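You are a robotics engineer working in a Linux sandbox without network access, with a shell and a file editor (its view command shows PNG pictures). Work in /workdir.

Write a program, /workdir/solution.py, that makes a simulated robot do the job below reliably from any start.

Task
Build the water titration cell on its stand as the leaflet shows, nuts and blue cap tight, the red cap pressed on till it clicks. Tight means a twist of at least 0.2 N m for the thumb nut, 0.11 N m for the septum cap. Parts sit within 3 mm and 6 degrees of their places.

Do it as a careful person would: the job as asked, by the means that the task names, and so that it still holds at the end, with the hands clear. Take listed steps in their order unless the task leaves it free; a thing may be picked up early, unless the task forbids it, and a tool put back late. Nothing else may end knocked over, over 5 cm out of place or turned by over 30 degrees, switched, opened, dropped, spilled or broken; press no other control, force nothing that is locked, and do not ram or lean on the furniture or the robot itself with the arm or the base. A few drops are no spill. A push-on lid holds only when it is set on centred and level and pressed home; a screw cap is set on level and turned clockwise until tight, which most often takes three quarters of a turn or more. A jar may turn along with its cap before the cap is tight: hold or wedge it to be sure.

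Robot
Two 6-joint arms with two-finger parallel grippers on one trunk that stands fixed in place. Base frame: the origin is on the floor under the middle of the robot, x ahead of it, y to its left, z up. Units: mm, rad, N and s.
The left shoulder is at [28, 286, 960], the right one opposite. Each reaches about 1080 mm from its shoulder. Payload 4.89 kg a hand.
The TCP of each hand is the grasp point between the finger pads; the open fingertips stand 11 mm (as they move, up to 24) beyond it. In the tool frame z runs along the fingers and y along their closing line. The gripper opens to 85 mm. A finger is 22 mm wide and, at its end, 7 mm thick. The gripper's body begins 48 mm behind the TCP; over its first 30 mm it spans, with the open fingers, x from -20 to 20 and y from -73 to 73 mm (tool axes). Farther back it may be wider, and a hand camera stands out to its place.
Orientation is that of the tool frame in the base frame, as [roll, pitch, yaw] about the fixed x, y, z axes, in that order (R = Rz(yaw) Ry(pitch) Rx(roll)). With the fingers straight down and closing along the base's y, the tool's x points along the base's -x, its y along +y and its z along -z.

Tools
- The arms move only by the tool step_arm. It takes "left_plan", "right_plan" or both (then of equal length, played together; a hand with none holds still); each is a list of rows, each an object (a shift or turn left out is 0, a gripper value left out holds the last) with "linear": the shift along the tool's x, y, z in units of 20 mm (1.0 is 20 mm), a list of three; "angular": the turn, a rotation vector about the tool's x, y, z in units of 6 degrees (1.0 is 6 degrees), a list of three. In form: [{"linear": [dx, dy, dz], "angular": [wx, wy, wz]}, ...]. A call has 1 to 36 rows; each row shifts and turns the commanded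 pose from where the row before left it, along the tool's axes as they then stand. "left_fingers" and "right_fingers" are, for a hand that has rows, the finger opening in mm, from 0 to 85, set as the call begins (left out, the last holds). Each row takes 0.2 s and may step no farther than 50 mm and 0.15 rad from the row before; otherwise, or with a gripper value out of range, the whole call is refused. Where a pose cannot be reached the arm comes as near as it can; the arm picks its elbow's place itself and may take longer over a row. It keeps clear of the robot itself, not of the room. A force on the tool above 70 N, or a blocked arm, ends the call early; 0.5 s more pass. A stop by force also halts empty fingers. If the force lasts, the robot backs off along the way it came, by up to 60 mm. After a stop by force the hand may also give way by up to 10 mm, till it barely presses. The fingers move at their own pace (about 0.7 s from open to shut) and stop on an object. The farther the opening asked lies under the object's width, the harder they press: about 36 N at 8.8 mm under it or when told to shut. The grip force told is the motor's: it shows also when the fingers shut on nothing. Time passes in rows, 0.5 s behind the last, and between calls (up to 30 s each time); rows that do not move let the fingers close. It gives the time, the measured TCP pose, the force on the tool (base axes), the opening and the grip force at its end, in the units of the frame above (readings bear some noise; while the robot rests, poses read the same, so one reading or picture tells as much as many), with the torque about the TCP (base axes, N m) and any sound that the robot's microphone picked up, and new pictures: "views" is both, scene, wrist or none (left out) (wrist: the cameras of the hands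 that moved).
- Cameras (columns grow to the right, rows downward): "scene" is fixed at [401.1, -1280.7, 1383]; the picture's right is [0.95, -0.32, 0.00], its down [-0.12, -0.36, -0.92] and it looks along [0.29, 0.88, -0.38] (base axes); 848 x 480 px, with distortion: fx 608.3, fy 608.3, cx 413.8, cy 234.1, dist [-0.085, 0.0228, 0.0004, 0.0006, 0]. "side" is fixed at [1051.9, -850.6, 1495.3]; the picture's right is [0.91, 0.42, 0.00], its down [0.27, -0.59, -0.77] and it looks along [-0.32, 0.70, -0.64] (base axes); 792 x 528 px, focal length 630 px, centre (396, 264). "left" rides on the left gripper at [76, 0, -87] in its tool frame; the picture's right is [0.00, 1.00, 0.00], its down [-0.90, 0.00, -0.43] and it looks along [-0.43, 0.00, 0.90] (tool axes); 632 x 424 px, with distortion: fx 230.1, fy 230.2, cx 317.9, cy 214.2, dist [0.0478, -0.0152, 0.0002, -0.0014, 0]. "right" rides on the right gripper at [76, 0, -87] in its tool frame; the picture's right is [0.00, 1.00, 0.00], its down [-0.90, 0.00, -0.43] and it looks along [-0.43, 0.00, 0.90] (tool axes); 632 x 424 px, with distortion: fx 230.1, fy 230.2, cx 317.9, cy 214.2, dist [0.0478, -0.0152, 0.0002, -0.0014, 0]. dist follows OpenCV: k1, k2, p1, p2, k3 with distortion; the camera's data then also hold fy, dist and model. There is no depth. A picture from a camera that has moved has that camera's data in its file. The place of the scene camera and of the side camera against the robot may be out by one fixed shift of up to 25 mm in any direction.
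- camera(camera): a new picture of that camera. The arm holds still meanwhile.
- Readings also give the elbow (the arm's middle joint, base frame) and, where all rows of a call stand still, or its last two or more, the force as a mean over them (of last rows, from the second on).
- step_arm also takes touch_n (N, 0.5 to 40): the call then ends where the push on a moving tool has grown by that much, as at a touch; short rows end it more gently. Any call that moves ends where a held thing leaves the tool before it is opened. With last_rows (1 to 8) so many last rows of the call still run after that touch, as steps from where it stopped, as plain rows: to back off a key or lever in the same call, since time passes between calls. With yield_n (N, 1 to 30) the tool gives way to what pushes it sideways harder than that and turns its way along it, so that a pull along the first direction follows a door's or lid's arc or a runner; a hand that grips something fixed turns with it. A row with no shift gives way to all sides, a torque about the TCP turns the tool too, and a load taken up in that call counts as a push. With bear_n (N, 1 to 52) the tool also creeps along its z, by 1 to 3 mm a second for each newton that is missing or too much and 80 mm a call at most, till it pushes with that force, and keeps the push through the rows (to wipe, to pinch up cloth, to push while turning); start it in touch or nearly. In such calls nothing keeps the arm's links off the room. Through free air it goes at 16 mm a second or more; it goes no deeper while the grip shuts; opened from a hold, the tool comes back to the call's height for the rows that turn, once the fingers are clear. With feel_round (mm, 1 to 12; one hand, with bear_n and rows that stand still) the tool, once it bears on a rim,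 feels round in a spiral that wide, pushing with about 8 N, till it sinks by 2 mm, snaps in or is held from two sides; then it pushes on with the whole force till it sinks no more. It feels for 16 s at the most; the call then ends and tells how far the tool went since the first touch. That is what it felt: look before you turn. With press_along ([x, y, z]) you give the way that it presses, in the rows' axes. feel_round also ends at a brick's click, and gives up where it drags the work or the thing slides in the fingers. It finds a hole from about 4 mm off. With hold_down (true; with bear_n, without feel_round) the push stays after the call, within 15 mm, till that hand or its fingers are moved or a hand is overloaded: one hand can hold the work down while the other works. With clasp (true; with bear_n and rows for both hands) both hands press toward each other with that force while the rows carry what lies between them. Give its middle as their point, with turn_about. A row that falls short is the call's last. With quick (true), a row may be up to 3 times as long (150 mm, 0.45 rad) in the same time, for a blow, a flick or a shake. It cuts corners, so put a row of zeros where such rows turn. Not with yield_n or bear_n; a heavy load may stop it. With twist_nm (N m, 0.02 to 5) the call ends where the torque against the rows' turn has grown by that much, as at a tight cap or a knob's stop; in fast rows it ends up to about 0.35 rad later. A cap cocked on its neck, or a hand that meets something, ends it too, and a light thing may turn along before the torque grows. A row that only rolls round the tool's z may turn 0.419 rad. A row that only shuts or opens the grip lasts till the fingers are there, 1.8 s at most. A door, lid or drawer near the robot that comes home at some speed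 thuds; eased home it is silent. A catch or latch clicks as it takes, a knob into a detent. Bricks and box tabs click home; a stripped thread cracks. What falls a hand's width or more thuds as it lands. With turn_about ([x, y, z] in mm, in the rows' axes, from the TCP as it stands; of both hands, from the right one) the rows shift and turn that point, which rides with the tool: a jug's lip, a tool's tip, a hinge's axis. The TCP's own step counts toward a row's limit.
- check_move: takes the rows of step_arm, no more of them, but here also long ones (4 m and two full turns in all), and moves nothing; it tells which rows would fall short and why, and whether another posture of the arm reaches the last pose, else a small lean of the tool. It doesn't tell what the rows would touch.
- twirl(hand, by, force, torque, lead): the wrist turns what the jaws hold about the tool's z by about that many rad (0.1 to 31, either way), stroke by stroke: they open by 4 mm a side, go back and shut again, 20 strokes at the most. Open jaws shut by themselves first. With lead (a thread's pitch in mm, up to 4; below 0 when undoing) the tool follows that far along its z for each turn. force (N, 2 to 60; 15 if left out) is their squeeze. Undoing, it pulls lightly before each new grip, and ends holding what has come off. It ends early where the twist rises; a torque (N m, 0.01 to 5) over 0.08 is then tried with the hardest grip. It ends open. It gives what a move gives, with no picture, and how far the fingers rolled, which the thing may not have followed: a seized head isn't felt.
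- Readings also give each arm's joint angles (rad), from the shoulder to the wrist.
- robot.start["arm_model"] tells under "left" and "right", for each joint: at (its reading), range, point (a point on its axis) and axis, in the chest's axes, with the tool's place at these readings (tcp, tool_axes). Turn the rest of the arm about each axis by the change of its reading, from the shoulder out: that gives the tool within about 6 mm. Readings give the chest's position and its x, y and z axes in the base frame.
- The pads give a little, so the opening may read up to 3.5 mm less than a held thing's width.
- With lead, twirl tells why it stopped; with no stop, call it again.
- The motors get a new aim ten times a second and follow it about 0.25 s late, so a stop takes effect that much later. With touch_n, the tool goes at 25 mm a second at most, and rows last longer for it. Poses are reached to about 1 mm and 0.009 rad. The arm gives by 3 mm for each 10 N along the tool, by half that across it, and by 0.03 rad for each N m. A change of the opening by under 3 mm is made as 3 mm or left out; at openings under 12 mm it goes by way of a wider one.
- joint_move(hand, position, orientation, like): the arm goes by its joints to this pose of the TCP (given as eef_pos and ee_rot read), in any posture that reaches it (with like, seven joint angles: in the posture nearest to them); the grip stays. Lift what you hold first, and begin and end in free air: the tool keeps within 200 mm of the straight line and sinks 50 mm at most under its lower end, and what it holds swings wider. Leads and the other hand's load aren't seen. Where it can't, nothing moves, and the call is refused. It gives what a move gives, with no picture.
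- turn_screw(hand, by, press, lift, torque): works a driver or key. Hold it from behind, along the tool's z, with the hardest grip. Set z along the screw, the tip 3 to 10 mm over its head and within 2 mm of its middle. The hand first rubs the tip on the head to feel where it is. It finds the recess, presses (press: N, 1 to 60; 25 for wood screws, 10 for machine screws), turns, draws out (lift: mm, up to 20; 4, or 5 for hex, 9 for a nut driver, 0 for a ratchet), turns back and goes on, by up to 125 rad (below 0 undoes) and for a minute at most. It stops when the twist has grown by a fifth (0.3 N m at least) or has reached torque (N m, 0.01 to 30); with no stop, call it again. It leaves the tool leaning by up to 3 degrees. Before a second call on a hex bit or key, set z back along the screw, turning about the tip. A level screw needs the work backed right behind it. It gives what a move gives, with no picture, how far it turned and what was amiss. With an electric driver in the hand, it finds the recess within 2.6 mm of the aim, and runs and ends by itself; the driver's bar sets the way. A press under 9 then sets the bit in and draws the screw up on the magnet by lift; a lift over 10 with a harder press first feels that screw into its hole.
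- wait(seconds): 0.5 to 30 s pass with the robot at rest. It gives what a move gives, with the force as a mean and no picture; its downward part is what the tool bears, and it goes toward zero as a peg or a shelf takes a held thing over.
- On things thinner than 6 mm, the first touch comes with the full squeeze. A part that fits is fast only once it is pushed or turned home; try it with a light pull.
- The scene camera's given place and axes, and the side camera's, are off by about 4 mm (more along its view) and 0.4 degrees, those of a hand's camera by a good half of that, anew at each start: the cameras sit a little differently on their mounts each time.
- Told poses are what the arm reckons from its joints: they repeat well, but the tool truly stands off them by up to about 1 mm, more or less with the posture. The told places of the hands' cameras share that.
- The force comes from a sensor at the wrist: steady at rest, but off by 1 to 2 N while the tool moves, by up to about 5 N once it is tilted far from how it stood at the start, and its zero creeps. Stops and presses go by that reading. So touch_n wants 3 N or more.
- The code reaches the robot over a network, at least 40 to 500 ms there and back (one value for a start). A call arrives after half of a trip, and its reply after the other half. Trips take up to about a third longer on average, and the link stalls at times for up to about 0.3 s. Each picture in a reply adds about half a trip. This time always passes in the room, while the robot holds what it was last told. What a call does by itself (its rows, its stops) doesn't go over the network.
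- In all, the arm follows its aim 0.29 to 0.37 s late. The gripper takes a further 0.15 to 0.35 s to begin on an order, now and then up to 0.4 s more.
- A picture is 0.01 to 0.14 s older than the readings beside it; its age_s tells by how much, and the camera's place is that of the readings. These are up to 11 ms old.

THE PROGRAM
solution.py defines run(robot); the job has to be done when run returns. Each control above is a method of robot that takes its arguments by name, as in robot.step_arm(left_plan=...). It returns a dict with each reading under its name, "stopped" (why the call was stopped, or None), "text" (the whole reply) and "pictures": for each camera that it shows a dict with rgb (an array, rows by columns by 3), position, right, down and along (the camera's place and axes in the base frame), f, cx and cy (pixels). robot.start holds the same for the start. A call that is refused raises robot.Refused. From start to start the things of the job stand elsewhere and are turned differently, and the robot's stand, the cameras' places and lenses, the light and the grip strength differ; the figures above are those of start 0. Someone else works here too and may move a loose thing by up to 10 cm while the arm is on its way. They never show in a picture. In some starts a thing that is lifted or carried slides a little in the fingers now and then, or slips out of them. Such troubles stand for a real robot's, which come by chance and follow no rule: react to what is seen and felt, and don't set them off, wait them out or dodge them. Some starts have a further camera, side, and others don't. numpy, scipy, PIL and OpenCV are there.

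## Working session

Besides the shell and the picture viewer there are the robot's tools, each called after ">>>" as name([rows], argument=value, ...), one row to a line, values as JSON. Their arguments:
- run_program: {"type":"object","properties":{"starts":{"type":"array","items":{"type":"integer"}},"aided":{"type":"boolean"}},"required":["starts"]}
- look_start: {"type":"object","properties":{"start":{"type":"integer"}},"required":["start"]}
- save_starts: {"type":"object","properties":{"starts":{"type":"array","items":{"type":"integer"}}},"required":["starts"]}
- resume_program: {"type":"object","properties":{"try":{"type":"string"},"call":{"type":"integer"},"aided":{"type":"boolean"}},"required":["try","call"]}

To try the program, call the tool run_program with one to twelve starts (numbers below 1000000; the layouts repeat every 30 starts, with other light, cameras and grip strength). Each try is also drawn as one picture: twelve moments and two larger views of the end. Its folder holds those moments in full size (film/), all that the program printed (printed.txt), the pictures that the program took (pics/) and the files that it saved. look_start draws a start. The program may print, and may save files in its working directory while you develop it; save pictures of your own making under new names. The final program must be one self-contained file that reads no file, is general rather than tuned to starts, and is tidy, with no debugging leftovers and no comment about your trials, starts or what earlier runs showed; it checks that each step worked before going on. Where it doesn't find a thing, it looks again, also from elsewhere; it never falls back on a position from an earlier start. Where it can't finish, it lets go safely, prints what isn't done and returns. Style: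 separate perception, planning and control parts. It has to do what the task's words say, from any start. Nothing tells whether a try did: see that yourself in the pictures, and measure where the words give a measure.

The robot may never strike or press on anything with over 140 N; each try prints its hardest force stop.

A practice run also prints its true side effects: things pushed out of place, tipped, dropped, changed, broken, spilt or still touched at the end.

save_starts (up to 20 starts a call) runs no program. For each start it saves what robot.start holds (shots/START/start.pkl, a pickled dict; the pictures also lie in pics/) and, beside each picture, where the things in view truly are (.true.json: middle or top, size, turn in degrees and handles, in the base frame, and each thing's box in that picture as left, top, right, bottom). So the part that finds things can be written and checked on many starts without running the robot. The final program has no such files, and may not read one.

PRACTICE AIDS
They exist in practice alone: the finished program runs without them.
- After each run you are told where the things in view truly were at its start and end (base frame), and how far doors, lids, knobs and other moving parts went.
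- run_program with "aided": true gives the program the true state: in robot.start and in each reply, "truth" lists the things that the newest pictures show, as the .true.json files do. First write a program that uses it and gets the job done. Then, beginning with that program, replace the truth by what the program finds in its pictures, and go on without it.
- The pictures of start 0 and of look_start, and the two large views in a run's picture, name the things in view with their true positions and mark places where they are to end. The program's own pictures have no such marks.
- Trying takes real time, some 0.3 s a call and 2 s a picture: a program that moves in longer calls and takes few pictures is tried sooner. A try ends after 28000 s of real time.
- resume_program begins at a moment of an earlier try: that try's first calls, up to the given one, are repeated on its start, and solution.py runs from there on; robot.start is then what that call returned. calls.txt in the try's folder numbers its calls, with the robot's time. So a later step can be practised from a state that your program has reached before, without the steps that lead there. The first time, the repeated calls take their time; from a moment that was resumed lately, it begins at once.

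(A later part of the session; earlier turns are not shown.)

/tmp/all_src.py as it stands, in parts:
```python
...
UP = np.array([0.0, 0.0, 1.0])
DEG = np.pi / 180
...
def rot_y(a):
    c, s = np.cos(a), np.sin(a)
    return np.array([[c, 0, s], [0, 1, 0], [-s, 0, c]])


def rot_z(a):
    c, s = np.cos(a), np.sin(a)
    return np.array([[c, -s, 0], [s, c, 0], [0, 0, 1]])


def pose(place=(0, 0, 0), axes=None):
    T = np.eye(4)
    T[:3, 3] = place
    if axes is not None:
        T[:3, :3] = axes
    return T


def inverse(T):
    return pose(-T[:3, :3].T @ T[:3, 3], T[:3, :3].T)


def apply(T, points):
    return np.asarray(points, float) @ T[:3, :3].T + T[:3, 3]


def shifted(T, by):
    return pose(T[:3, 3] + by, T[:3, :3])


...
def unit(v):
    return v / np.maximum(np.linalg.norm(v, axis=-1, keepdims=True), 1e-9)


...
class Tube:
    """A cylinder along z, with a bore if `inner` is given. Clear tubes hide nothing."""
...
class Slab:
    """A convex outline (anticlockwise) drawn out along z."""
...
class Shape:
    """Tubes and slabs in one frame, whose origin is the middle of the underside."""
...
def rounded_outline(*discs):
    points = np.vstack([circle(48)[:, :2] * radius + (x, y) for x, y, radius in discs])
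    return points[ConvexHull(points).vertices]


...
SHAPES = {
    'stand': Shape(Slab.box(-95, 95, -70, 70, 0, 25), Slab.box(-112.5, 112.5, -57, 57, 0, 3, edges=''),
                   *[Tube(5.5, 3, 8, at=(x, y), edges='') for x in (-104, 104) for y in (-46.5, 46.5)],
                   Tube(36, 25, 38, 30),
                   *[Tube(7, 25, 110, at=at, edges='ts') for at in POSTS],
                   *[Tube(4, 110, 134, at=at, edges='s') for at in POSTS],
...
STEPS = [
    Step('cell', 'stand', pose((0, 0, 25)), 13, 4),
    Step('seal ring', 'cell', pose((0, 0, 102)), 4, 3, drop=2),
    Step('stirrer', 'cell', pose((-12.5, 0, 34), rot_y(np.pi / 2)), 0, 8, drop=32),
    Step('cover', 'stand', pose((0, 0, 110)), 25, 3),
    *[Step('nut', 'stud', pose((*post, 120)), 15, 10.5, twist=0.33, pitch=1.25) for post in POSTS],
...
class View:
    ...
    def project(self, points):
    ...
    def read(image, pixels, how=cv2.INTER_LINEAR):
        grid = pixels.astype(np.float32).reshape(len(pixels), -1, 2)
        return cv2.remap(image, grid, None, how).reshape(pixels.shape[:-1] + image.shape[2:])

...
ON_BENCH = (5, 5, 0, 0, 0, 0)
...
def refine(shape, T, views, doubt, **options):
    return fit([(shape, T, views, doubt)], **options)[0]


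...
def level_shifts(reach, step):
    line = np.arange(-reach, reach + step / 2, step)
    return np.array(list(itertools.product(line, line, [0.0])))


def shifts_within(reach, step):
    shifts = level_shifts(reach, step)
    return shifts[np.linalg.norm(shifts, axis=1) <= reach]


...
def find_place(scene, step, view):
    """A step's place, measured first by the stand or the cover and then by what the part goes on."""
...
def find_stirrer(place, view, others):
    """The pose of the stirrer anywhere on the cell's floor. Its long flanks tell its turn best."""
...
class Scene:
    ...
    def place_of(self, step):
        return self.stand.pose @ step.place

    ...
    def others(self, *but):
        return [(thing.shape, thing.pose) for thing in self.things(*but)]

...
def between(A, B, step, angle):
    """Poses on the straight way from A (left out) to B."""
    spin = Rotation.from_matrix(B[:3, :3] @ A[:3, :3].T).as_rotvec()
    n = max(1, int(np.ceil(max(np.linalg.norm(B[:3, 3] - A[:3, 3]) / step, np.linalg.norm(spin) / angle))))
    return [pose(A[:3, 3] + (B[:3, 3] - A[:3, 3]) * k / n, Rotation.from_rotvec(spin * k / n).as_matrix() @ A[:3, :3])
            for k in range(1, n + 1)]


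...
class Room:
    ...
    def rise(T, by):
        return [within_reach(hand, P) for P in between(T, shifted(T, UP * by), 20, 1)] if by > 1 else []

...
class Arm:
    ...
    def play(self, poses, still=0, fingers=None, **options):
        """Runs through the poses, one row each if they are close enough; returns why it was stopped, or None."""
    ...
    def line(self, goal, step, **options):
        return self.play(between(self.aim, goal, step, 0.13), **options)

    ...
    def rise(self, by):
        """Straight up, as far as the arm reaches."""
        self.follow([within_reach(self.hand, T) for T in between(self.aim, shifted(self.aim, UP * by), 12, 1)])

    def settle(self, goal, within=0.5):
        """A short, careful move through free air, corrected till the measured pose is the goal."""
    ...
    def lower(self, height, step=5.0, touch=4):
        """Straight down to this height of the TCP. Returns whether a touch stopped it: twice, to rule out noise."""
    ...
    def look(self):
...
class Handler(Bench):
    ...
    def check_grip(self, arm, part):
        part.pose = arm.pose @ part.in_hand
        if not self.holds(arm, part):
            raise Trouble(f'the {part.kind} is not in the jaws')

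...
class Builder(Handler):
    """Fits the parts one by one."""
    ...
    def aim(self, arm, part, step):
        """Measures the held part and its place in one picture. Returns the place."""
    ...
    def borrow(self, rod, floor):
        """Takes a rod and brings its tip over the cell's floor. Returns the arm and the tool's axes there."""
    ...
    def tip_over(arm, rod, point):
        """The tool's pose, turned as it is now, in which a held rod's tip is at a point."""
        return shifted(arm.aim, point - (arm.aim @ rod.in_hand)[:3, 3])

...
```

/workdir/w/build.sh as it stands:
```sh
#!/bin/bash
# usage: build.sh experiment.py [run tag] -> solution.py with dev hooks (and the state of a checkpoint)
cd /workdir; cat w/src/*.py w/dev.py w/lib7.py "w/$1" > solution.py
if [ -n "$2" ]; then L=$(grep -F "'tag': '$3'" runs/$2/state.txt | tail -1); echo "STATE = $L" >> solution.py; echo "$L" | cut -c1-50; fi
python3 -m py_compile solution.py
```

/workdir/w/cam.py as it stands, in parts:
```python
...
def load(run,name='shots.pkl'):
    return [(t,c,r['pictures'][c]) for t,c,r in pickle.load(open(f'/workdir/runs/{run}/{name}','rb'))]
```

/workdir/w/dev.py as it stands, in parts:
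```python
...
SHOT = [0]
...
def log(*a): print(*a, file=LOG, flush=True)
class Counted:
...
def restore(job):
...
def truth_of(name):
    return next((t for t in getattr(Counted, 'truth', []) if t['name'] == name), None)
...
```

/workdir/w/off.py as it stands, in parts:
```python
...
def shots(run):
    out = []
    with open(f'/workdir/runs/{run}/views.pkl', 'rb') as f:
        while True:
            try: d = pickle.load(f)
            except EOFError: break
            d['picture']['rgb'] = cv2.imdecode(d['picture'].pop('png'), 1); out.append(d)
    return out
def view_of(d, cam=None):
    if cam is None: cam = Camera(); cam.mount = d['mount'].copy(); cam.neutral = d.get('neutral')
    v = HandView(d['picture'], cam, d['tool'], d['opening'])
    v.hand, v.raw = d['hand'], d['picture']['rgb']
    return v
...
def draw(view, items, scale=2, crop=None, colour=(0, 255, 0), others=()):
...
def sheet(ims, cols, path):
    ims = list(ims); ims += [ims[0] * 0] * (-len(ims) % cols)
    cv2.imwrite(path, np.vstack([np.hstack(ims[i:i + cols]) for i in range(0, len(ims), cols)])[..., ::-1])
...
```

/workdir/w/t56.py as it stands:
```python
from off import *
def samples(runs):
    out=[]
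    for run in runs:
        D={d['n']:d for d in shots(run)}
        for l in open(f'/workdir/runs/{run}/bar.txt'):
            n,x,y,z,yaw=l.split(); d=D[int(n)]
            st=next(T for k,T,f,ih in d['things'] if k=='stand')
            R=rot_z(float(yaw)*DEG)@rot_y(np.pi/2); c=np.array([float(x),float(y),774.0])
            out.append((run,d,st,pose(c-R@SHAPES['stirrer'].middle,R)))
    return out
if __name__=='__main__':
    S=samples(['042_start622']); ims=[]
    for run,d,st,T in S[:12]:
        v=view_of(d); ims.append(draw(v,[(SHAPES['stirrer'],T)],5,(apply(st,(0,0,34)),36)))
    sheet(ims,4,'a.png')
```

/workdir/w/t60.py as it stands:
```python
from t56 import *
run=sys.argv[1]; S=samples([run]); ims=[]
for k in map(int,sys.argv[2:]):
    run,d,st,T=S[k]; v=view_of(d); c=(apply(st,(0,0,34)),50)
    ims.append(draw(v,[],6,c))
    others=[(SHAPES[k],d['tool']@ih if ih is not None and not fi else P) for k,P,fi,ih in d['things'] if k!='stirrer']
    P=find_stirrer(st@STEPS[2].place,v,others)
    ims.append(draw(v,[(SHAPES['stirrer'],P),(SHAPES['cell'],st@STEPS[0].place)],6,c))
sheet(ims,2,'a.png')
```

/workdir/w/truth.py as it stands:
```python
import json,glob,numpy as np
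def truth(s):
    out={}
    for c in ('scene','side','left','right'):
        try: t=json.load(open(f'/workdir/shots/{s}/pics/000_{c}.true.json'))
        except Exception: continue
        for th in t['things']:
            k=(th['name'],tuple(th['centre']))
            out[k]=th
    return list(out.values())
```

View /workdir/w/a.png

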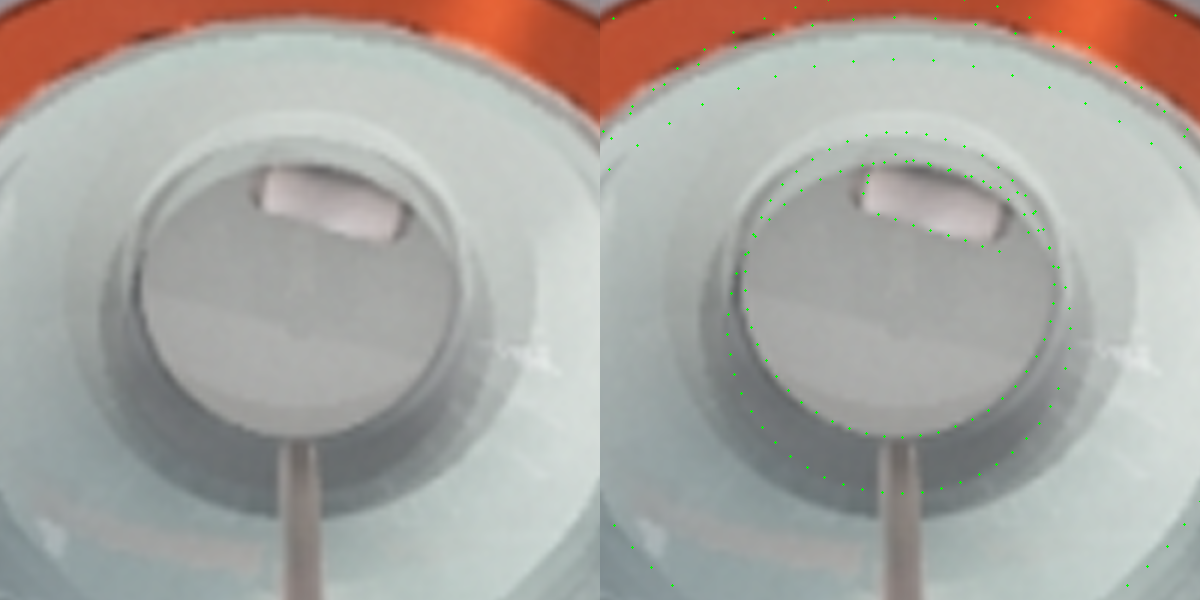

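```bash
cd /workdir/w; cat > exp19.py <<'EOF'

def run(robot):
    job = Builder(Counted(robot)); restore(job); sc = job.scene
    rod, step = sc['drain'], STEPS[2]; sh = SHAPES['stirrer']
    floor = apply(sc.place_of(step), sh.middle) - UP * 4.5
    arm = job.borrow(rod, floor)
    arm.lower(job.tip_over(arm, rod, floor + UP * 30)[2, 3])
    def see(tag):
        arm.line(job.tip_over(arm, rod, floor + UP * 30 - 14 * unit(arm.aim[:3, 0] * (1, 1, 0))), 8, still=2)
        v = arm.look(); job.check_grip(arm, rod)
        place = find_place(sc, step, v); T = find_stirrer(place, v, sc.others(sc['stirrer']))
        t, cell, d = truth_of('cell stirrer'), truth_of('titration cell'), truth_of('drain tube')
        C = refine(SHAPES['cell'], sc['cell'].pose, [v], ON_BENCH, others=sc.others(sc['cell']), reaches=(3, 2, 1.5))
        F = refine(Shape(Tube(24.5, 0, 4.5, clear=True, edges='t')), sc['cell'].pose, [v], ON_BENCH, others=sc.others(sc['cell']), reaches=(3, 2, 1.5))
        c = apply(T, sh.middle); R = arm.pose[:3, :3]; tc = np.array(cell['centre'])
        with open('bar.txt', 'a') as f: print(SHOT[0], *t['centre'], t['yaw'], file=f)
        log('BAR', tag, '| true r', np.linalg.norm((np.array(t['centre']) - tc)[:2]).round(1), t['tilt'], t['yaw'], 'seen r', np.linalg.norm((c - F[:3, 3])[:2]).round(1), 'cell', tc[:2], 'errs: place', ((apply(place, sh.middle) - tc) @ R)[:2].round(1), 'cell', ((C[:3, 3] - tc) @ R)[:2].round(1), 'floor', ((F[:3, 3] - tc) @ R)[:2].round(1), 'bar', ((c - t['centre']) @ R)[:2].round(1), 'rod', d and ((np.array(d['centre']) - rod.middle) @ R).round(1))
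        return T, np.r_[F[:2, 3], floor[2]]
    def push(start, end, depth=0):
        above = job.tip_over(arm, rod, start + UP * 16)
        arm.settle(above); h = None
        if arm.lower(above[2, 3] - 13, 2.5, 3): h = round(arm.pose[2, 3] - above[2, 3] + 16, 1)
        way = (end - start) * (1, 1, 0); A = shifted(arm.aim, -UP * depth * (h is not None))
        arm.play([A] + between(A, shifted(A, way), 1.5, 1), still=1, touch_n=6)
        back = shifted(arm.aim, -2 * unit(way))
        arm.play([back, shifted(back, UP * 6), shifted(back, UP * 14)])
        return h
    T, mid = see('start')
    above = job.tip_over(arm, rod, mid + UP * 8); arm.settle(above); arm.lower(above[2, 3] - 12, 1.5, 3); log('BAR floor at', arm.pose[2, 3] - above[2, 3] + 8); arm.rise(10)
    for r, depth in [(20.5, 0), (20.5, 0.6), (21.5, 0), (21.5, 0.6), (22.5, 0), (19.5, 0.6), (19.5, 1.2), (18.5, 1.2), (20.5, 1.2), (23.5, 0)]:
        c = apply(T, sh.middle); out = unit((c - mid) * (1, 1, 0))
        if np.linalg.norm((c - mid)[:2]) < 17:
            side = np.cross(UP, T[:3, 2]); side *= np.sign(side @ out); c[2] = mid[2]
            push(c - 10 * side, c + side * (18 - 7 - (c - mid) @ side))
            T, mid = see('back')
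            c = apply(T, sh.middle); out = unit((c - mid) * (1, 1, 0))
        h = push(mid + r * out, mid + 14 * out, depth)
        T, mid = see(f'r {r} depth {depth} h {h}')
EOF
./build.sh exp19.py 038_start625 done2
```

```text
{'tag': 'done2', 'call': 76, 'things': [{'kind': '
```

>>> resume_program(try="038_start625", call=76, aided=true)

```text
start 625: the program ran to its end; ended at 535 s after 165 calls; force stops 0; side effects: kf drain is still touched; picture: runs/044_start625/film.png
truly, at the start (base frame, mm): titration cell middle [749.0, -438.0, 780.0], turned -85.0 degrees; cell stirrer middle [548.0, -642.0, 745.0], turned -168.0 degrees; seal ring middle [973.0, -405.0, 744.0], turned -41.0 degrees; cell cover middle [622.0, -269.0, 752.0], turned 159.0 degrees; septum middle [351.0, -634.0, 771.0], turned -147.0 degrees; electrode bush middle [321.0, -773.0, 752.0], turned 65.0 degrees; bored stopper middle [432.0, -469.0, 751.0], turned -94.0 degrees; indicator electrode middle [397.0, -661.0, 794.0], turned -147.0 degrees; drain tube middle [357.0, -685.0, 788.0], turned -147.0 degrees; generator electrode middle [416.0, -410.0, 783.0], turned -21.0 degrees; drying tube middle [497.0, -439.0, 775.0], turned -102.0 degrees; thumb nut middle [597.0, -688.0, 747.0], turned -49.0 degrees; thumb nut middle [618.0, -632.0, 747.0], turned -81.0 degrees; septum cap middle [231.0, -580.0, 750.0], turned 13.0 degrees; drying tube cap middle [261.0, -706.0, 746.0], turned 15.0 degrees
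truly, at the end (base frame, mm): titration cell middle [593.0, -495.0, 806.0], turned -84.0 degrees; cell stirrer middle [588.0, -492.0, 775.0], turned -127.0 degrees; seal ring middle [594.0, -494.0, 846.0], turned -71.0 degrees; cell cover middle [622.0, -269.0, 752.0], turned 159.0 degrees; septum middle [351.0, -634.0, 771.0], turned -147.0 degrees; electrode bush middle [321.0, -773.0, 752.0], turned 65.0 degrees; bored stopper middle [432.0, -469.0, 751.0], turned -94.0 degrees; indicator electrode middle [397.0, -661.0, 794.0], turned -147.0 degrees; drain tube middle [605.0, -505.0, 844.0], turned -114.0 degrees; generator electrode middle [416.0, -410.0, 783.0], turned -21.0 degrees; drying tube middle [497.0, -439.0, 775.0], turned -102.0 degrees; thumb nut middle [597.0, -688.0, 747.0], turned -49.0 degrees; thumb nut middle [618.0, -632.0, 747.0], turned -81.0 degrees; septum cap middle [231.0, -580.0, 750.0], turned 13.0 degrees; drying tube cap middle [261.0, -706.0, 746.0], turned 15.0 degrees; electrode holder middle [403.0, -629.0, 755.0], turned -147.0 degrees
```

```bash
cd /workdir; grep -E "BAR|HOLE|PLAN|TROUBLE" runs/044_start625/log.txt | cut -c1-220 | head -70
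```

```text
PLAN borrow right 3.2 tilt [1, 0]
   HOLE [-0.87 -0.09  0.01]
BAR start | true r 16.3 45 -135.0 seen r 16.5 cell [ 594. -495.] errs: place [-0.  -0.3] cell [-0.1 -0.5] floor [ 0.  -0.6] bar [ 0.  -0.3] rod [0.5 0.4 0.1]
BAR floor at 0.3806420081351689
BAR back | true r 16.3 45 -135.0 seen r 16.5 cell [ 594. -495.] errs: place [ 0.  -0.3] cell [-0.1 -0.5] floor [ 0.1 -0.5] bar [ 0.2 -0.5] rod [ 0.4 -0.1 -0.4]
BAR r 20.5 depth 0 h 9.9 | true r 15.6 45 -135.0 seen r 16.0 cell [ 594. -495.] errs: place [-0.1 -0.3] cell [-0.2 -0.5] floor [ 0.  -0.6] bar [0.2 0. ] rod [0.1 0.8 0.1]
BAR back | true r 17.0 45 -135.0 seen r 16.6 cell [ 594. -495.] errs: place [-0.  -0.4] cell [-0.1 -0.5] floor [ 0.1 -0.6] bar [-0.5 -0.3] rod [-0.   0.5  0.1]
BAR r 20.5 depth 0.6 h 9.6 | true r 12.0 45 -135.0 seen r 12.0 cell [ 594. -495.] errs: place [-0.1 -0.3] cell [-0.3 -0.5] floor [-0.1 -0.6] bar [ 0.  -1.4] rod [0.8 0.1 0.1]
BAR back | true r 17.0 45 -135.0 seen r 16.3 cell [ 594. -495.] errs: place [-0.1 -0.2] cell [-0.3 -0.5] floor [-0.1 -0.6] bar [-0.8 -0.8] rod [ 0.9  0.3 -0.4]
BAR r 21.5 depth 0 h None | true r 6.4 45 -133.0 seen r 6.6 cell [ 594. -495.] errs: place [-0.2 -0.1] cell [-0.6 -0.4] floor [-0.3 -0.5] bar [ 0.2 -0.8] rod [ 0.4 -0.2  0.4]
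BAR back | true r 17.0 45 -133.0 seen r 17.1 cell [ 594. -495.] errs: place [-0.  -0.3] cell [-0.2 -0.6] floor [ 0.  -0.6] bar [-0.9  1.9] rod [ 0.5  0.6 -0.2]
BAR r 21.5 depth 0.6 h 9.6 | true r 11.4 45 -133.0 seen r 11.5 cell [ 594. -495.] errs: place [ 0.1 -0.1] cell [-0.2 -0.4] floor [ 0.1 -0.5] bar [-0.  -0.4] rod [0.6 0.4 0.2]
BAR back | true r 17.0 45 -133.0 seen r 16.6 cell [ 594. -495.] errs: place [ 0.1 -0.1] cell [-0.  -0.4] floor [ 0.1 -0.4] bar [-0.4 -0.5] rod [ 0.3  0.5 -0.4]
BAR r 22.5 depth 0 h None | true r 5.0 45 -133.0 seen r 5.1 cell [ 594. -495.] errs: place [ 0.2 -0.7] cell [ 0.3 -1.1] floor [ 0.6 -1. ] bar [-0.5  1.4] rod [ 0.1  0.5 -0. ]
BAR back | true r 17.0 45 -125.0 seen r 17.5 cell [ 594. -495.] errs: place [-0.1 -0.6] cell [ 0.1 -1. ] floor [ 0.2 -1. ] bar [-0.1  1.8] rod [ 0.6 -0.   0.6]
BAR r 19.5 depth 0.6 h 9.7 | true r 11.7 45 -125.0 seen r 12.0 cell [ 594. -495.] errs: place [-0.3 -1. ] cell [-0.2 -1.3] floor [ 0.  -1.4] bar [ 0.3 -0.3] rod [0.6 0.7 0.1]
BAR back | true r 16.6 45 -126.0 seen r 16.2 cell [ 594. -495.] errs: place [ 0.3 -1.4] cell [ 0.4 -1.8] floor [ 0.7 -1.9] bar [-0.4  2. ] rod [ 0.8  0.9 -0.7]
BAR r 19.5 depth 1.2 h 9.7 | true r 11.7 45 -127.0 seen r 16.7 cell [ 594. -495.] errs: place [-0.1 -1.5] cell [-0.1 -2.1] floor [ 0.1 -2.1] bar [ 5.1 -0.1] rod [0.3 0.4 0.3]
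BAR back | true r 16.6 45 -128.0 seen r 16.3 cell [ 594. -495.] errs: place [ 0.1 -1.3] cell [-0.  -1.9] floor [ 0.2 -1.9] bar [-0.2 -0.1] rod [0.5 0.5 0.4]
BAR r 18.5 depth 1.2 h 9.6 | true r 12.2 45 -128.0 seen r 12.0 cell [ 594. -495.] errs: place [-0.  -1.9] cell [-0.1 -2.5] floor [ 0.1 -2.5] bar [-0.1 -1.3] rod [1.  0.7 0. ]
BAR back | true r 17.2 45 -127.0 seen r 17.2 cell [ 594. -495.] errs: place [-0.  -1.6] cell [-0.  -2.1] floor [ 0.1 -2.1] bar [ 0.1 -0.5] rod [0.9 0.6 0.1]
BAR r 20.5 depth 1.2 h 9.5 | true r 10.8 45 -128.0 seen r 16.6 cell [ 594. -495.] errs: place [-0.2 -1.2] cell [-0.2 -1.7] floor [-0.  -1.7] bar [ 5.6 -0.3] rod [0.8 0.4 0.1]
BAR back | true r 17.2 45 -129.0 seen r 16.8 cell [ 594. -495.] errs: place [-0.2 -1.6] cell [-0.3 -2. ] floor [-0.1 -2.1] bar [-0.5 -0.3] rod [ 0.7  0.  -0.6]
BAR r 23.5 depth 0 h None | true r 5.8 45 -127.0 seen r 6.0 cell [ 593. -495.] errs: place [-1.3 -1.1] cell [-0.9 -1.7] floor [-0.7 -1.7] bar [-0.3 -0. ] rod [0.7 0.6 0.2]
```

```bash
cd /workdir/w; grep -E "mark" ../runs/044_start625/log.txt | tr '\n' ';'; python3 - <<'EOF'
from t56 import *
S=samples(['044_start625'])
for run,d,st,T in S: print(d['n'], d['tool'][:3,3].round(1), Rotation.from_matrix(d['tool'][:3,:3]@inverse(S[0][1]['tool'])[:3,:3]).as_rotvec(degrees=True).round(2))
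EOF
python3 t60.py 044_start625 14 18
```

```text
   mark [-0.04 -0.15] -0.01 0.55;   mark [-0.13 -0.2 ] 0.02 0.55;   mark [ 0.01 -0.18] -0.02 0.55;   mark [-0.13 -0.21] 0.01 0.55;   mark [ 0.01 -0.2 ] 0.01 0.53;   mark [ 0.05 -0.13] 0.03 0.56;   mark [0.08 0.16] -0.0 0.53;   mark [-0.05 -0.18] -0.0 0.56;   mark [ 0.04 -0.  ] -0.04 0.55;   mark [0.01 0.04] 0.02 0.55;   mark [-0.1  -0.35] -0.03 0.56;   mark [ 0.09 -0.14] -0.06 0.54;   mark [ 0.29 -0.21] -0.02 0.54;   mark [-0.17 -0.17] 0.05 0.55;   mark [ 0.01 -0.28] -0.07 0.56;   mark [-0.05  0.02] -0.04 0.54;   mark [-0.09 -0.34] -0.06 0.54;   mark [-0.22 -0.2 ] -0.05 0.54;   mark [ 0.2 -0.2] -0.03 0.56;   mark [-0.11 -0.29] -0.03 0.55;   mark [ 0.17 -0.03] -0.1 0.55;3 [ 607.3 -502.7  895.9] [0. 0. 0.]
4 [ 607.5 -503.2  896.4] [-0.  0.  0.]
5 [ 606.8 -502.8  895.9] [-0.  0.  0.]
6 [ 606.9 -503.5  895.8] [ 0.01  0.02 -0.01]
7 [ 607.7 -502.6  895.8] [ 0.01  0.01 -0.  ]
8 [ 607.7 -502.8  895.3] [ 0.01  0.01 -0.  ]
9 [ 607.7 -502.5  896.1] [ 0.43  0.15 -0.01]
10 [ 607.2 -501.8  895.5] [-0.   -0.05 -0.  ]
11 [ 607.3 -502.7  895.9] [-0.   -0.2  -0.08]
12 [ 607.  -502.7  896.3] [-0.   -0.2  -0.07]
13 [ 606.4 -503.8  896.7] [ 0.22 -0.66 -0.08]
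14 [ 606.3 -504.   896.3] [ 0.66 -0.42 -0.07]
15 [ 606.5 -506.1  895.8] [ 1.18 -0.88 -0.61]
16 [ 606.2 -506.6  896. ] [ 1.38 -1.32 -0.58]
17 [ 606.2 -506.3  896. ] [ 1.84 -1.09 -0.6 ]
18 [ 605.3 -506.5  896.1] [ 1.84 -1.06 -0.59]
19 [ 605.3 -507.1  895.7] [ 2.14 -1.4  -0.59]
20 [ 605.8 -505.9  895.8] [ 1.94 -0.92 -0.63]
21 [ 606.6 -506.2  896.8] [ 1.48 -1.07 -0.6 ]
22 [ 606.  -507.3  897.1] [ 1.94 -0.8  -0.61]
23 [ 605.5 -508.4  896.8] [ 2.62 -1.   -0.63]
```

View /workdir/w/a.png

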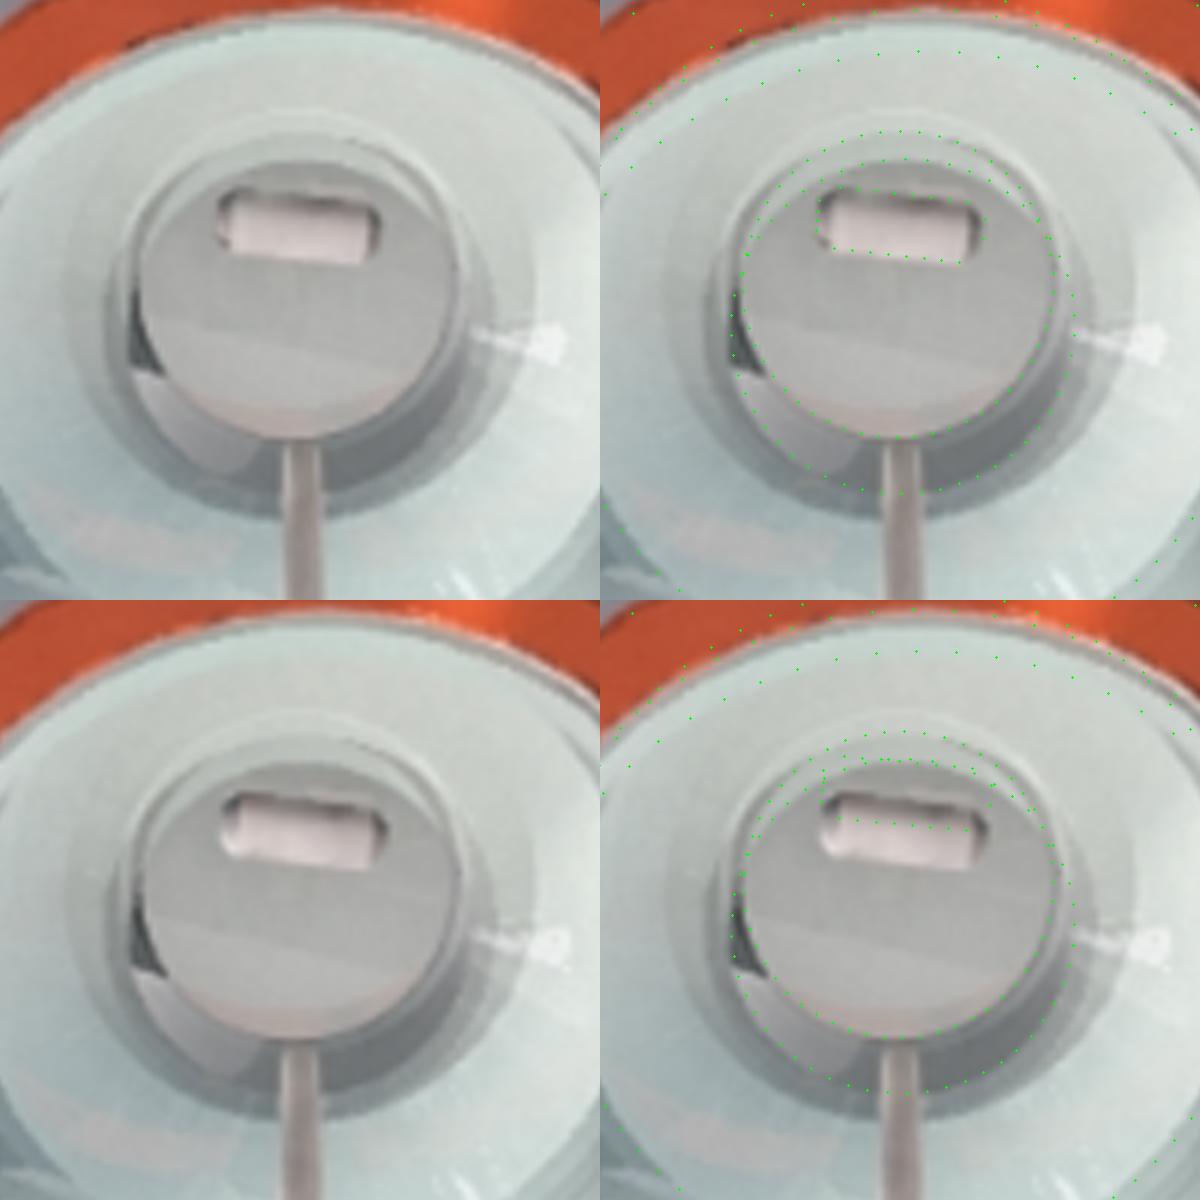

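```bash
cd /workdir/w; ls ../runs/038_start622; cat > t61.py <<'EOF'
from t56 import *
shape=SHAPES['stirrer']
def outline(L,W,c):
    rim,tan=Slab(rounded_outline(*[(sx*(L-c),sy*(W-c),c) for sx in (1,-1) for sy in (1,-1)]),0,0).rim(0.8)
    return rim,np.cross(tan,UP)
def finder(L=11.5,W=4.6,c=1.5,gap=0.9,power=0.5,fine=0.5,L2=None):
    def f(place,v,others):
        light=v.rgb.mean(2); mid=apply(place,shape.middle); yaw=np.arctan2(place[1,2],place[0,2])
        for k,(turns,shifts,pw) in enumerate(((np.arange(-90,90,10),shifts_within(19.5,1.2),power),(np.arange(-12,12.1,2),level_shifts(2,0.4),power),(np.arange(-3,3.1,0.5),level_shifts(0.6,0.15),fine))):
            rim,out=outline(L2 if k==2 and L2 else L,W,c); sc=[]
            for a in turns:
                R=rot_z(yaw+a*DEG)
                i,o=(v.read(light,v.project(mid+shifts[:,None]+(rim+g*out)@R.T)) for g in (-gap,gap))
                d=i-o; sc.append((np.sign(d)*np.abs(d)**pw).mean(1))
            sc=np.array(sc); a,j=np.unravel_index(sc.argmax(),sc.shape); yaw+=turns[a]*DEG; mid=mid+shifts[j]
        R=rot_z(yaw)@rot_y(np.pi/2)
        return pose(mid-R@shape.middle,R)
    return f
def test(S,name,f,show=False):
    errs=[]; t=time.time()
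    for run,d,st,T in S:
        v=d.setdefault('v',None) or view_of(d); d['v']=v
        others=[(SHAPES[k],d['tool']@ih if ih is not None and not fi else P) for k,P,fi,ih in d['things'] if k!='stirrer']
        P=f(st@STEPS[2].place,v,others)
        e=(apply(P,shape.middle)-apply(T,shape.middle))*(1,1,0)@d['tool'][:3,:3]
        a=(np.arctan2(P[1,2],P[0,2])-np.arctan2(T[1,2],T[0,2])+np.pi/2)%np.pi-np.pi/2
        errs.append([e[0],e[1],a/DEG])
    errs=np.array(errs); runs=np.array([s[0] for s in S]); res=errs.copy()
    for r in set(runs): res[runs==r,:2]-=np.median(errs[runs==r,:2],0)
    print(name,'mean',errs.mean(0),'sd',res.std(0),'max',np.abs(res).max(0),round((time.time()-t)/len(S),2))
    if show:
        for r in sorted(set(runs)): print('  ',r,(runs==r).sum(),errs[runs==r].mean(0),errs[runs==r].std(0),np.abs(res[runs==r]).max(0))
    return errs
if __name__=='__main__':
    S=samples(sys.argv[1:])
    test(S,'old',find_stirrer,True)
    test(S,'base',finder(),True)
    for kw in [dict(L=11),dict(L=12),dict(L=12.5,c=3),dict(W=4.3),dict(W=4.9),dict(gap=0.6),dict(gap=1.3),dict(fine=1),dict(power=1,fine=1),dict(L=11,c=0.5)]:
        test(S,str(kw),finder(**kw))
EOF
python3 t61.py 042_start622 043_start625 044_start625
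```

```text
calls.txt
film
film.png
log.txt
pics
printed.txt
solution.py
state.txt
views.pkl
old mean [-0.58  0.09 -0.26] sd [0.8  0.95 1.25] max [5.49 2.55 3.71] 0.15
   042_start622 20 [-1.22 -0.6  -0.2 ] [0.36 0.49 0.87] [0.74 0.98 2.93]
   043_start625 19 [-0.62  1.05 -0.37] [0.39 1.17 1.38] [0.85 1.87 3.71]
   044_start625 21 [ 0.07 -0.13 -0.22] [1.24 1.01 1.42] [5.49 2.55 3.29]
base mean [-14.61  -3.96  -2.78] sd [10.09  7.2  21.48] max [25.72 21.43 51.21] 0.12
   042_start622 20 [-1.14 -0.39 -0.08] [0.36 0.33 0.91] [0.75 0.7  1.93]
   043_start625 19 [-27.06 -10.16  -2.61] [ 8.97  9.49 33.9 ] [25.72 15.13 51.21]
   044_start625 21 [-16.17  -1.75  -5.51] [13.36  7.87 16.24] [22.76 21.43 46.79]
{'L': 11} mean [-12.35  -4.7   -6.47] sd [10.83  7.15 15.95] max [22.46 20.73 48.29] 0.12
{'L': 12} mean [-15.26  -4.9   -1.89] sd [ 8.79  7.5  20.91] max [27.13 19.54 61.21] 0.12
{'L': 12.5, 'c': 3} mean [-15.03  -6.23  -3.99] sd [ 8.6   8.01 21.03] max [27.34 17.97 51.21] 0.13
{'W': 4.3} mean [-11.71  -5.47  -7.9 ] sd [11.01  8.57 17.92] max [23.02 20.02 48.21] 0.12
{'W': 4.9} mean [-15.66  -3.68  -0.72] sd [ 9.21  6.15 19.77] max [26.84 18.43 52.21] 0.13
{'gap': 0.6} mean [-14.51  -4.37  -3.35] sd [ 9.89  7.33 21.13] max [26.52 20.55 51.21] 0.13
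{'gap': 1.3} mean [-14.46  -4.43  -2.9 ] sd [ 9.77  7.35 20.3 ] max [25.37 19.88 50.21] 0.13
{'fine': 1} mean [-14.7   -4.07  -3.52] sd [ 9.97  7.24 21.71] max [25.54 21.53 50.79] 0.12
{'power': 1, 'fine': 1} mean [-10.92  -7.77 -18.4 ] sd [ 9.38  8.6  26.5 ] max [22.14 20.21 74.29] 0.12
{'L': 11, 'c': 0.5} mean [-14.08  -4.02  -3.18] sd [10.29  7.04 20.24] max [25.85 21.09 52.21] 0.13
```

```bash
cd /workdir/w; cat > t62.py <<'EOF'
from off import *
import re
out=[]
for p in sorted(glob.glob('/workdir/runs/0[23]*_start*/log.txt')):
    run=p.split('/')[-2]; L=open(p).read().split('\n'); ns=[]
    for i,l in enumerate(L):
        if 'SIGHT stirrer' in l:
            ns.append(next(int(x.split()[1]) for x in L[i::-1] if x.startswith('   shot')))
    if ns and os.path.exists(f'/workdir/runs/{run}/views.pkl'):
        d=next(d for d in shots(run) if d['n']==ns[-1])
        if 'things' in d: out.append((run,d))
pickle.dump(out,open('sights.pkl','wb')); print(len(out),[r for r,d in out])
EOF
python3 t62.py; cat > t63.py <<'EOF'
from off import *
S=pickle.load(open('sights.pkl','rb')); ims=[]
for run,d in S[-48:]:
    st=next(T for k,T,f,ih in d['things'] if k=='stand'); v=view_of(d)
    im=draw(v,[],3,(apply(st,(0,0,34)),30)).copy(); cv2.putText(im,run[:3]+run[9:],(2,12),0,0.4,(0,0,255)); ims.append(im)
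sheet(ims,8,'a.png')
EOF
python3 t63.py
```

```text
70 ['020_start0', '020_start12', '020_start13', '020_start17', '020_start18', '020_start22', '020_start27', '020_start3', '020_start7', '020_start8', '022_start0', '022_start13', '022_start18', '022_start19', '022_start20', '022_start22', '022_start23', '022_start27', '022_start28', '022_start6', '022_start7', '022_start9', '029_start121', '029_start122', '029_start125', '029_start130', '029_start131', '029_start134', '029_start135', '029_start136', '029_start144', '029_start145', '029_start146', '029_start149', '031_start150', '031_start153', '031_start154', '031_start155', '031_start156', '031_start158', '031_start162', '031_start167', '031_start168', '031_start171', '031_start172', '031_start176', '033_start600', '033_start606', '033_start607', '033_start611', '033_start612', '033_start613', '033_start614', '033_start615', '033_start616', '033_start617', '033_start618', '033_start619', '038_start620', '038_start621', '038_start622', '038_start623', '038_start624', '038_start625', '038_start626', '038_start627', '038_start628', '038_start629', '038_start630', '038_start631']
```

View /workdir/w/a.png

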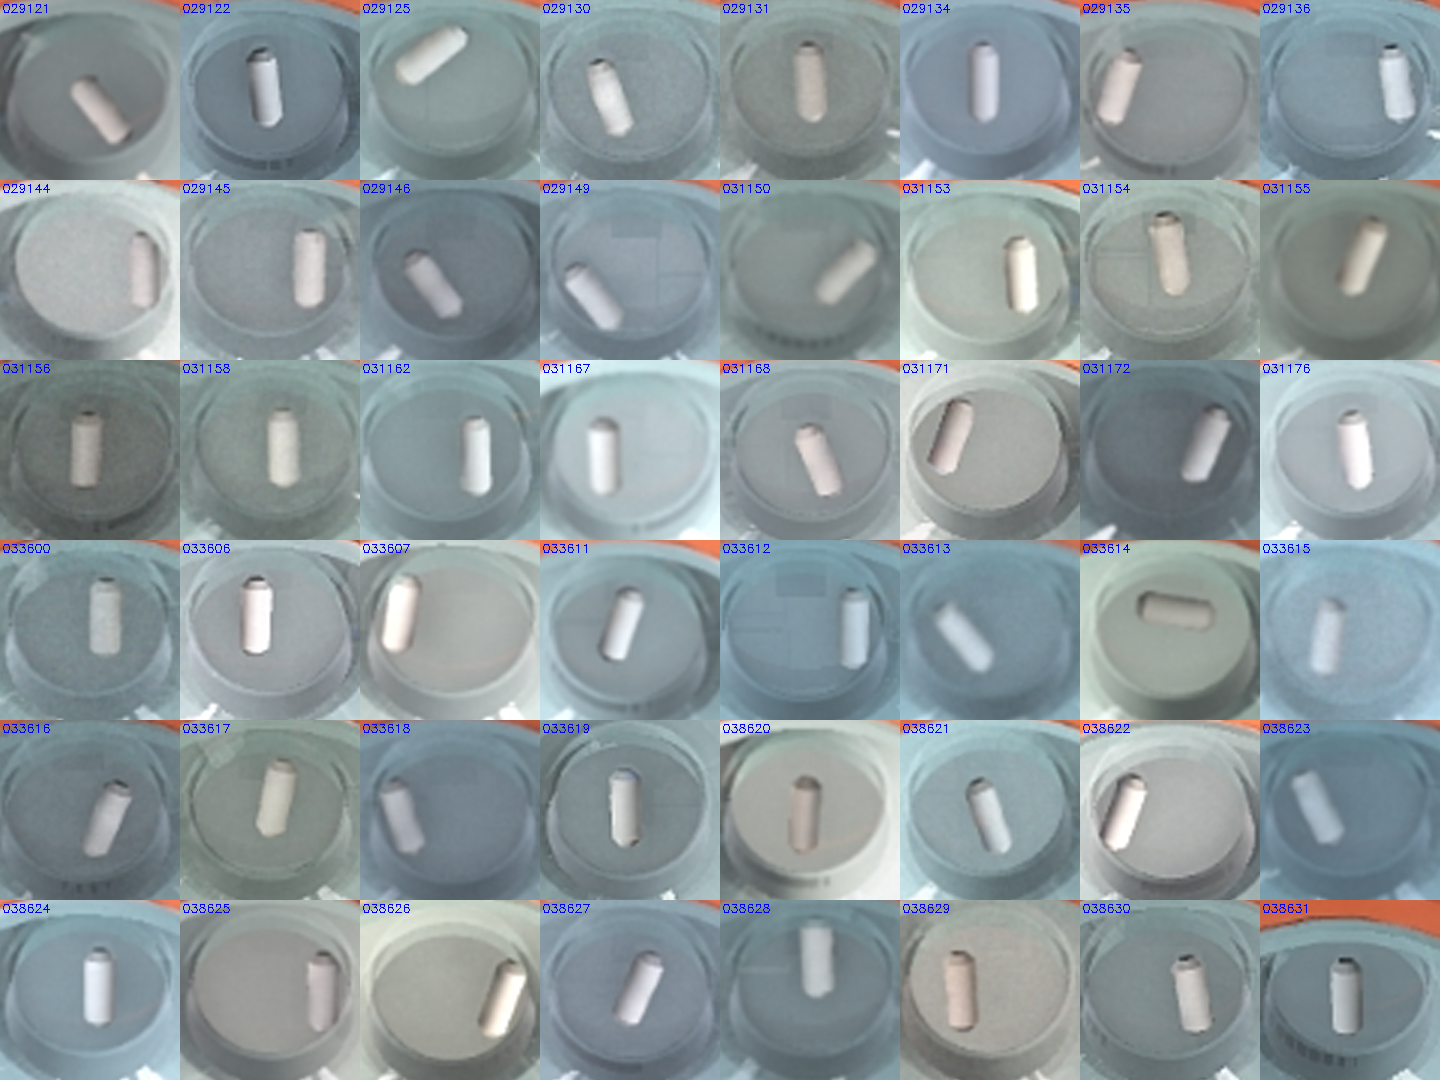

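```bash
cd /workdir/w; cat > t64.py <<'EOF'
from t56 import *
S=pickle.load(open('sights.pkl','rb'))[-48:][::2]+[(r,d) for r,d,_,_ in samples(['042_start622','044_start625'])[::5]][:8]; ims=[]
for run,d in S:
    st=next(T for k,T,f,ih in d['things'] if k=='stand'); v=view_of(d)
    g=np.arange(-28,28,0.33); P=apply(st,np.dstack([*np.meshgrid(g,g),np.full((len(g),len(g)),34)]))
    c=v.read(v.rgb,v.project(P)); on=np.hypot(*np.meshgrid(g,g))<21; L=np.log(c+8); L-=np.median(L[on],0)
    red=L[...,0]-L[...,1]; dist=np.linalg.norm(L,axis=2)
    for m in (128+red*1500,dist*600): ims.append(np.repeat(np.clip(m,0,255).astype(np.uint8)[...,None],3,2))
sheet(ims,8,'a.png')
EOF
python3 t64.py
```

```text
(no output)
```

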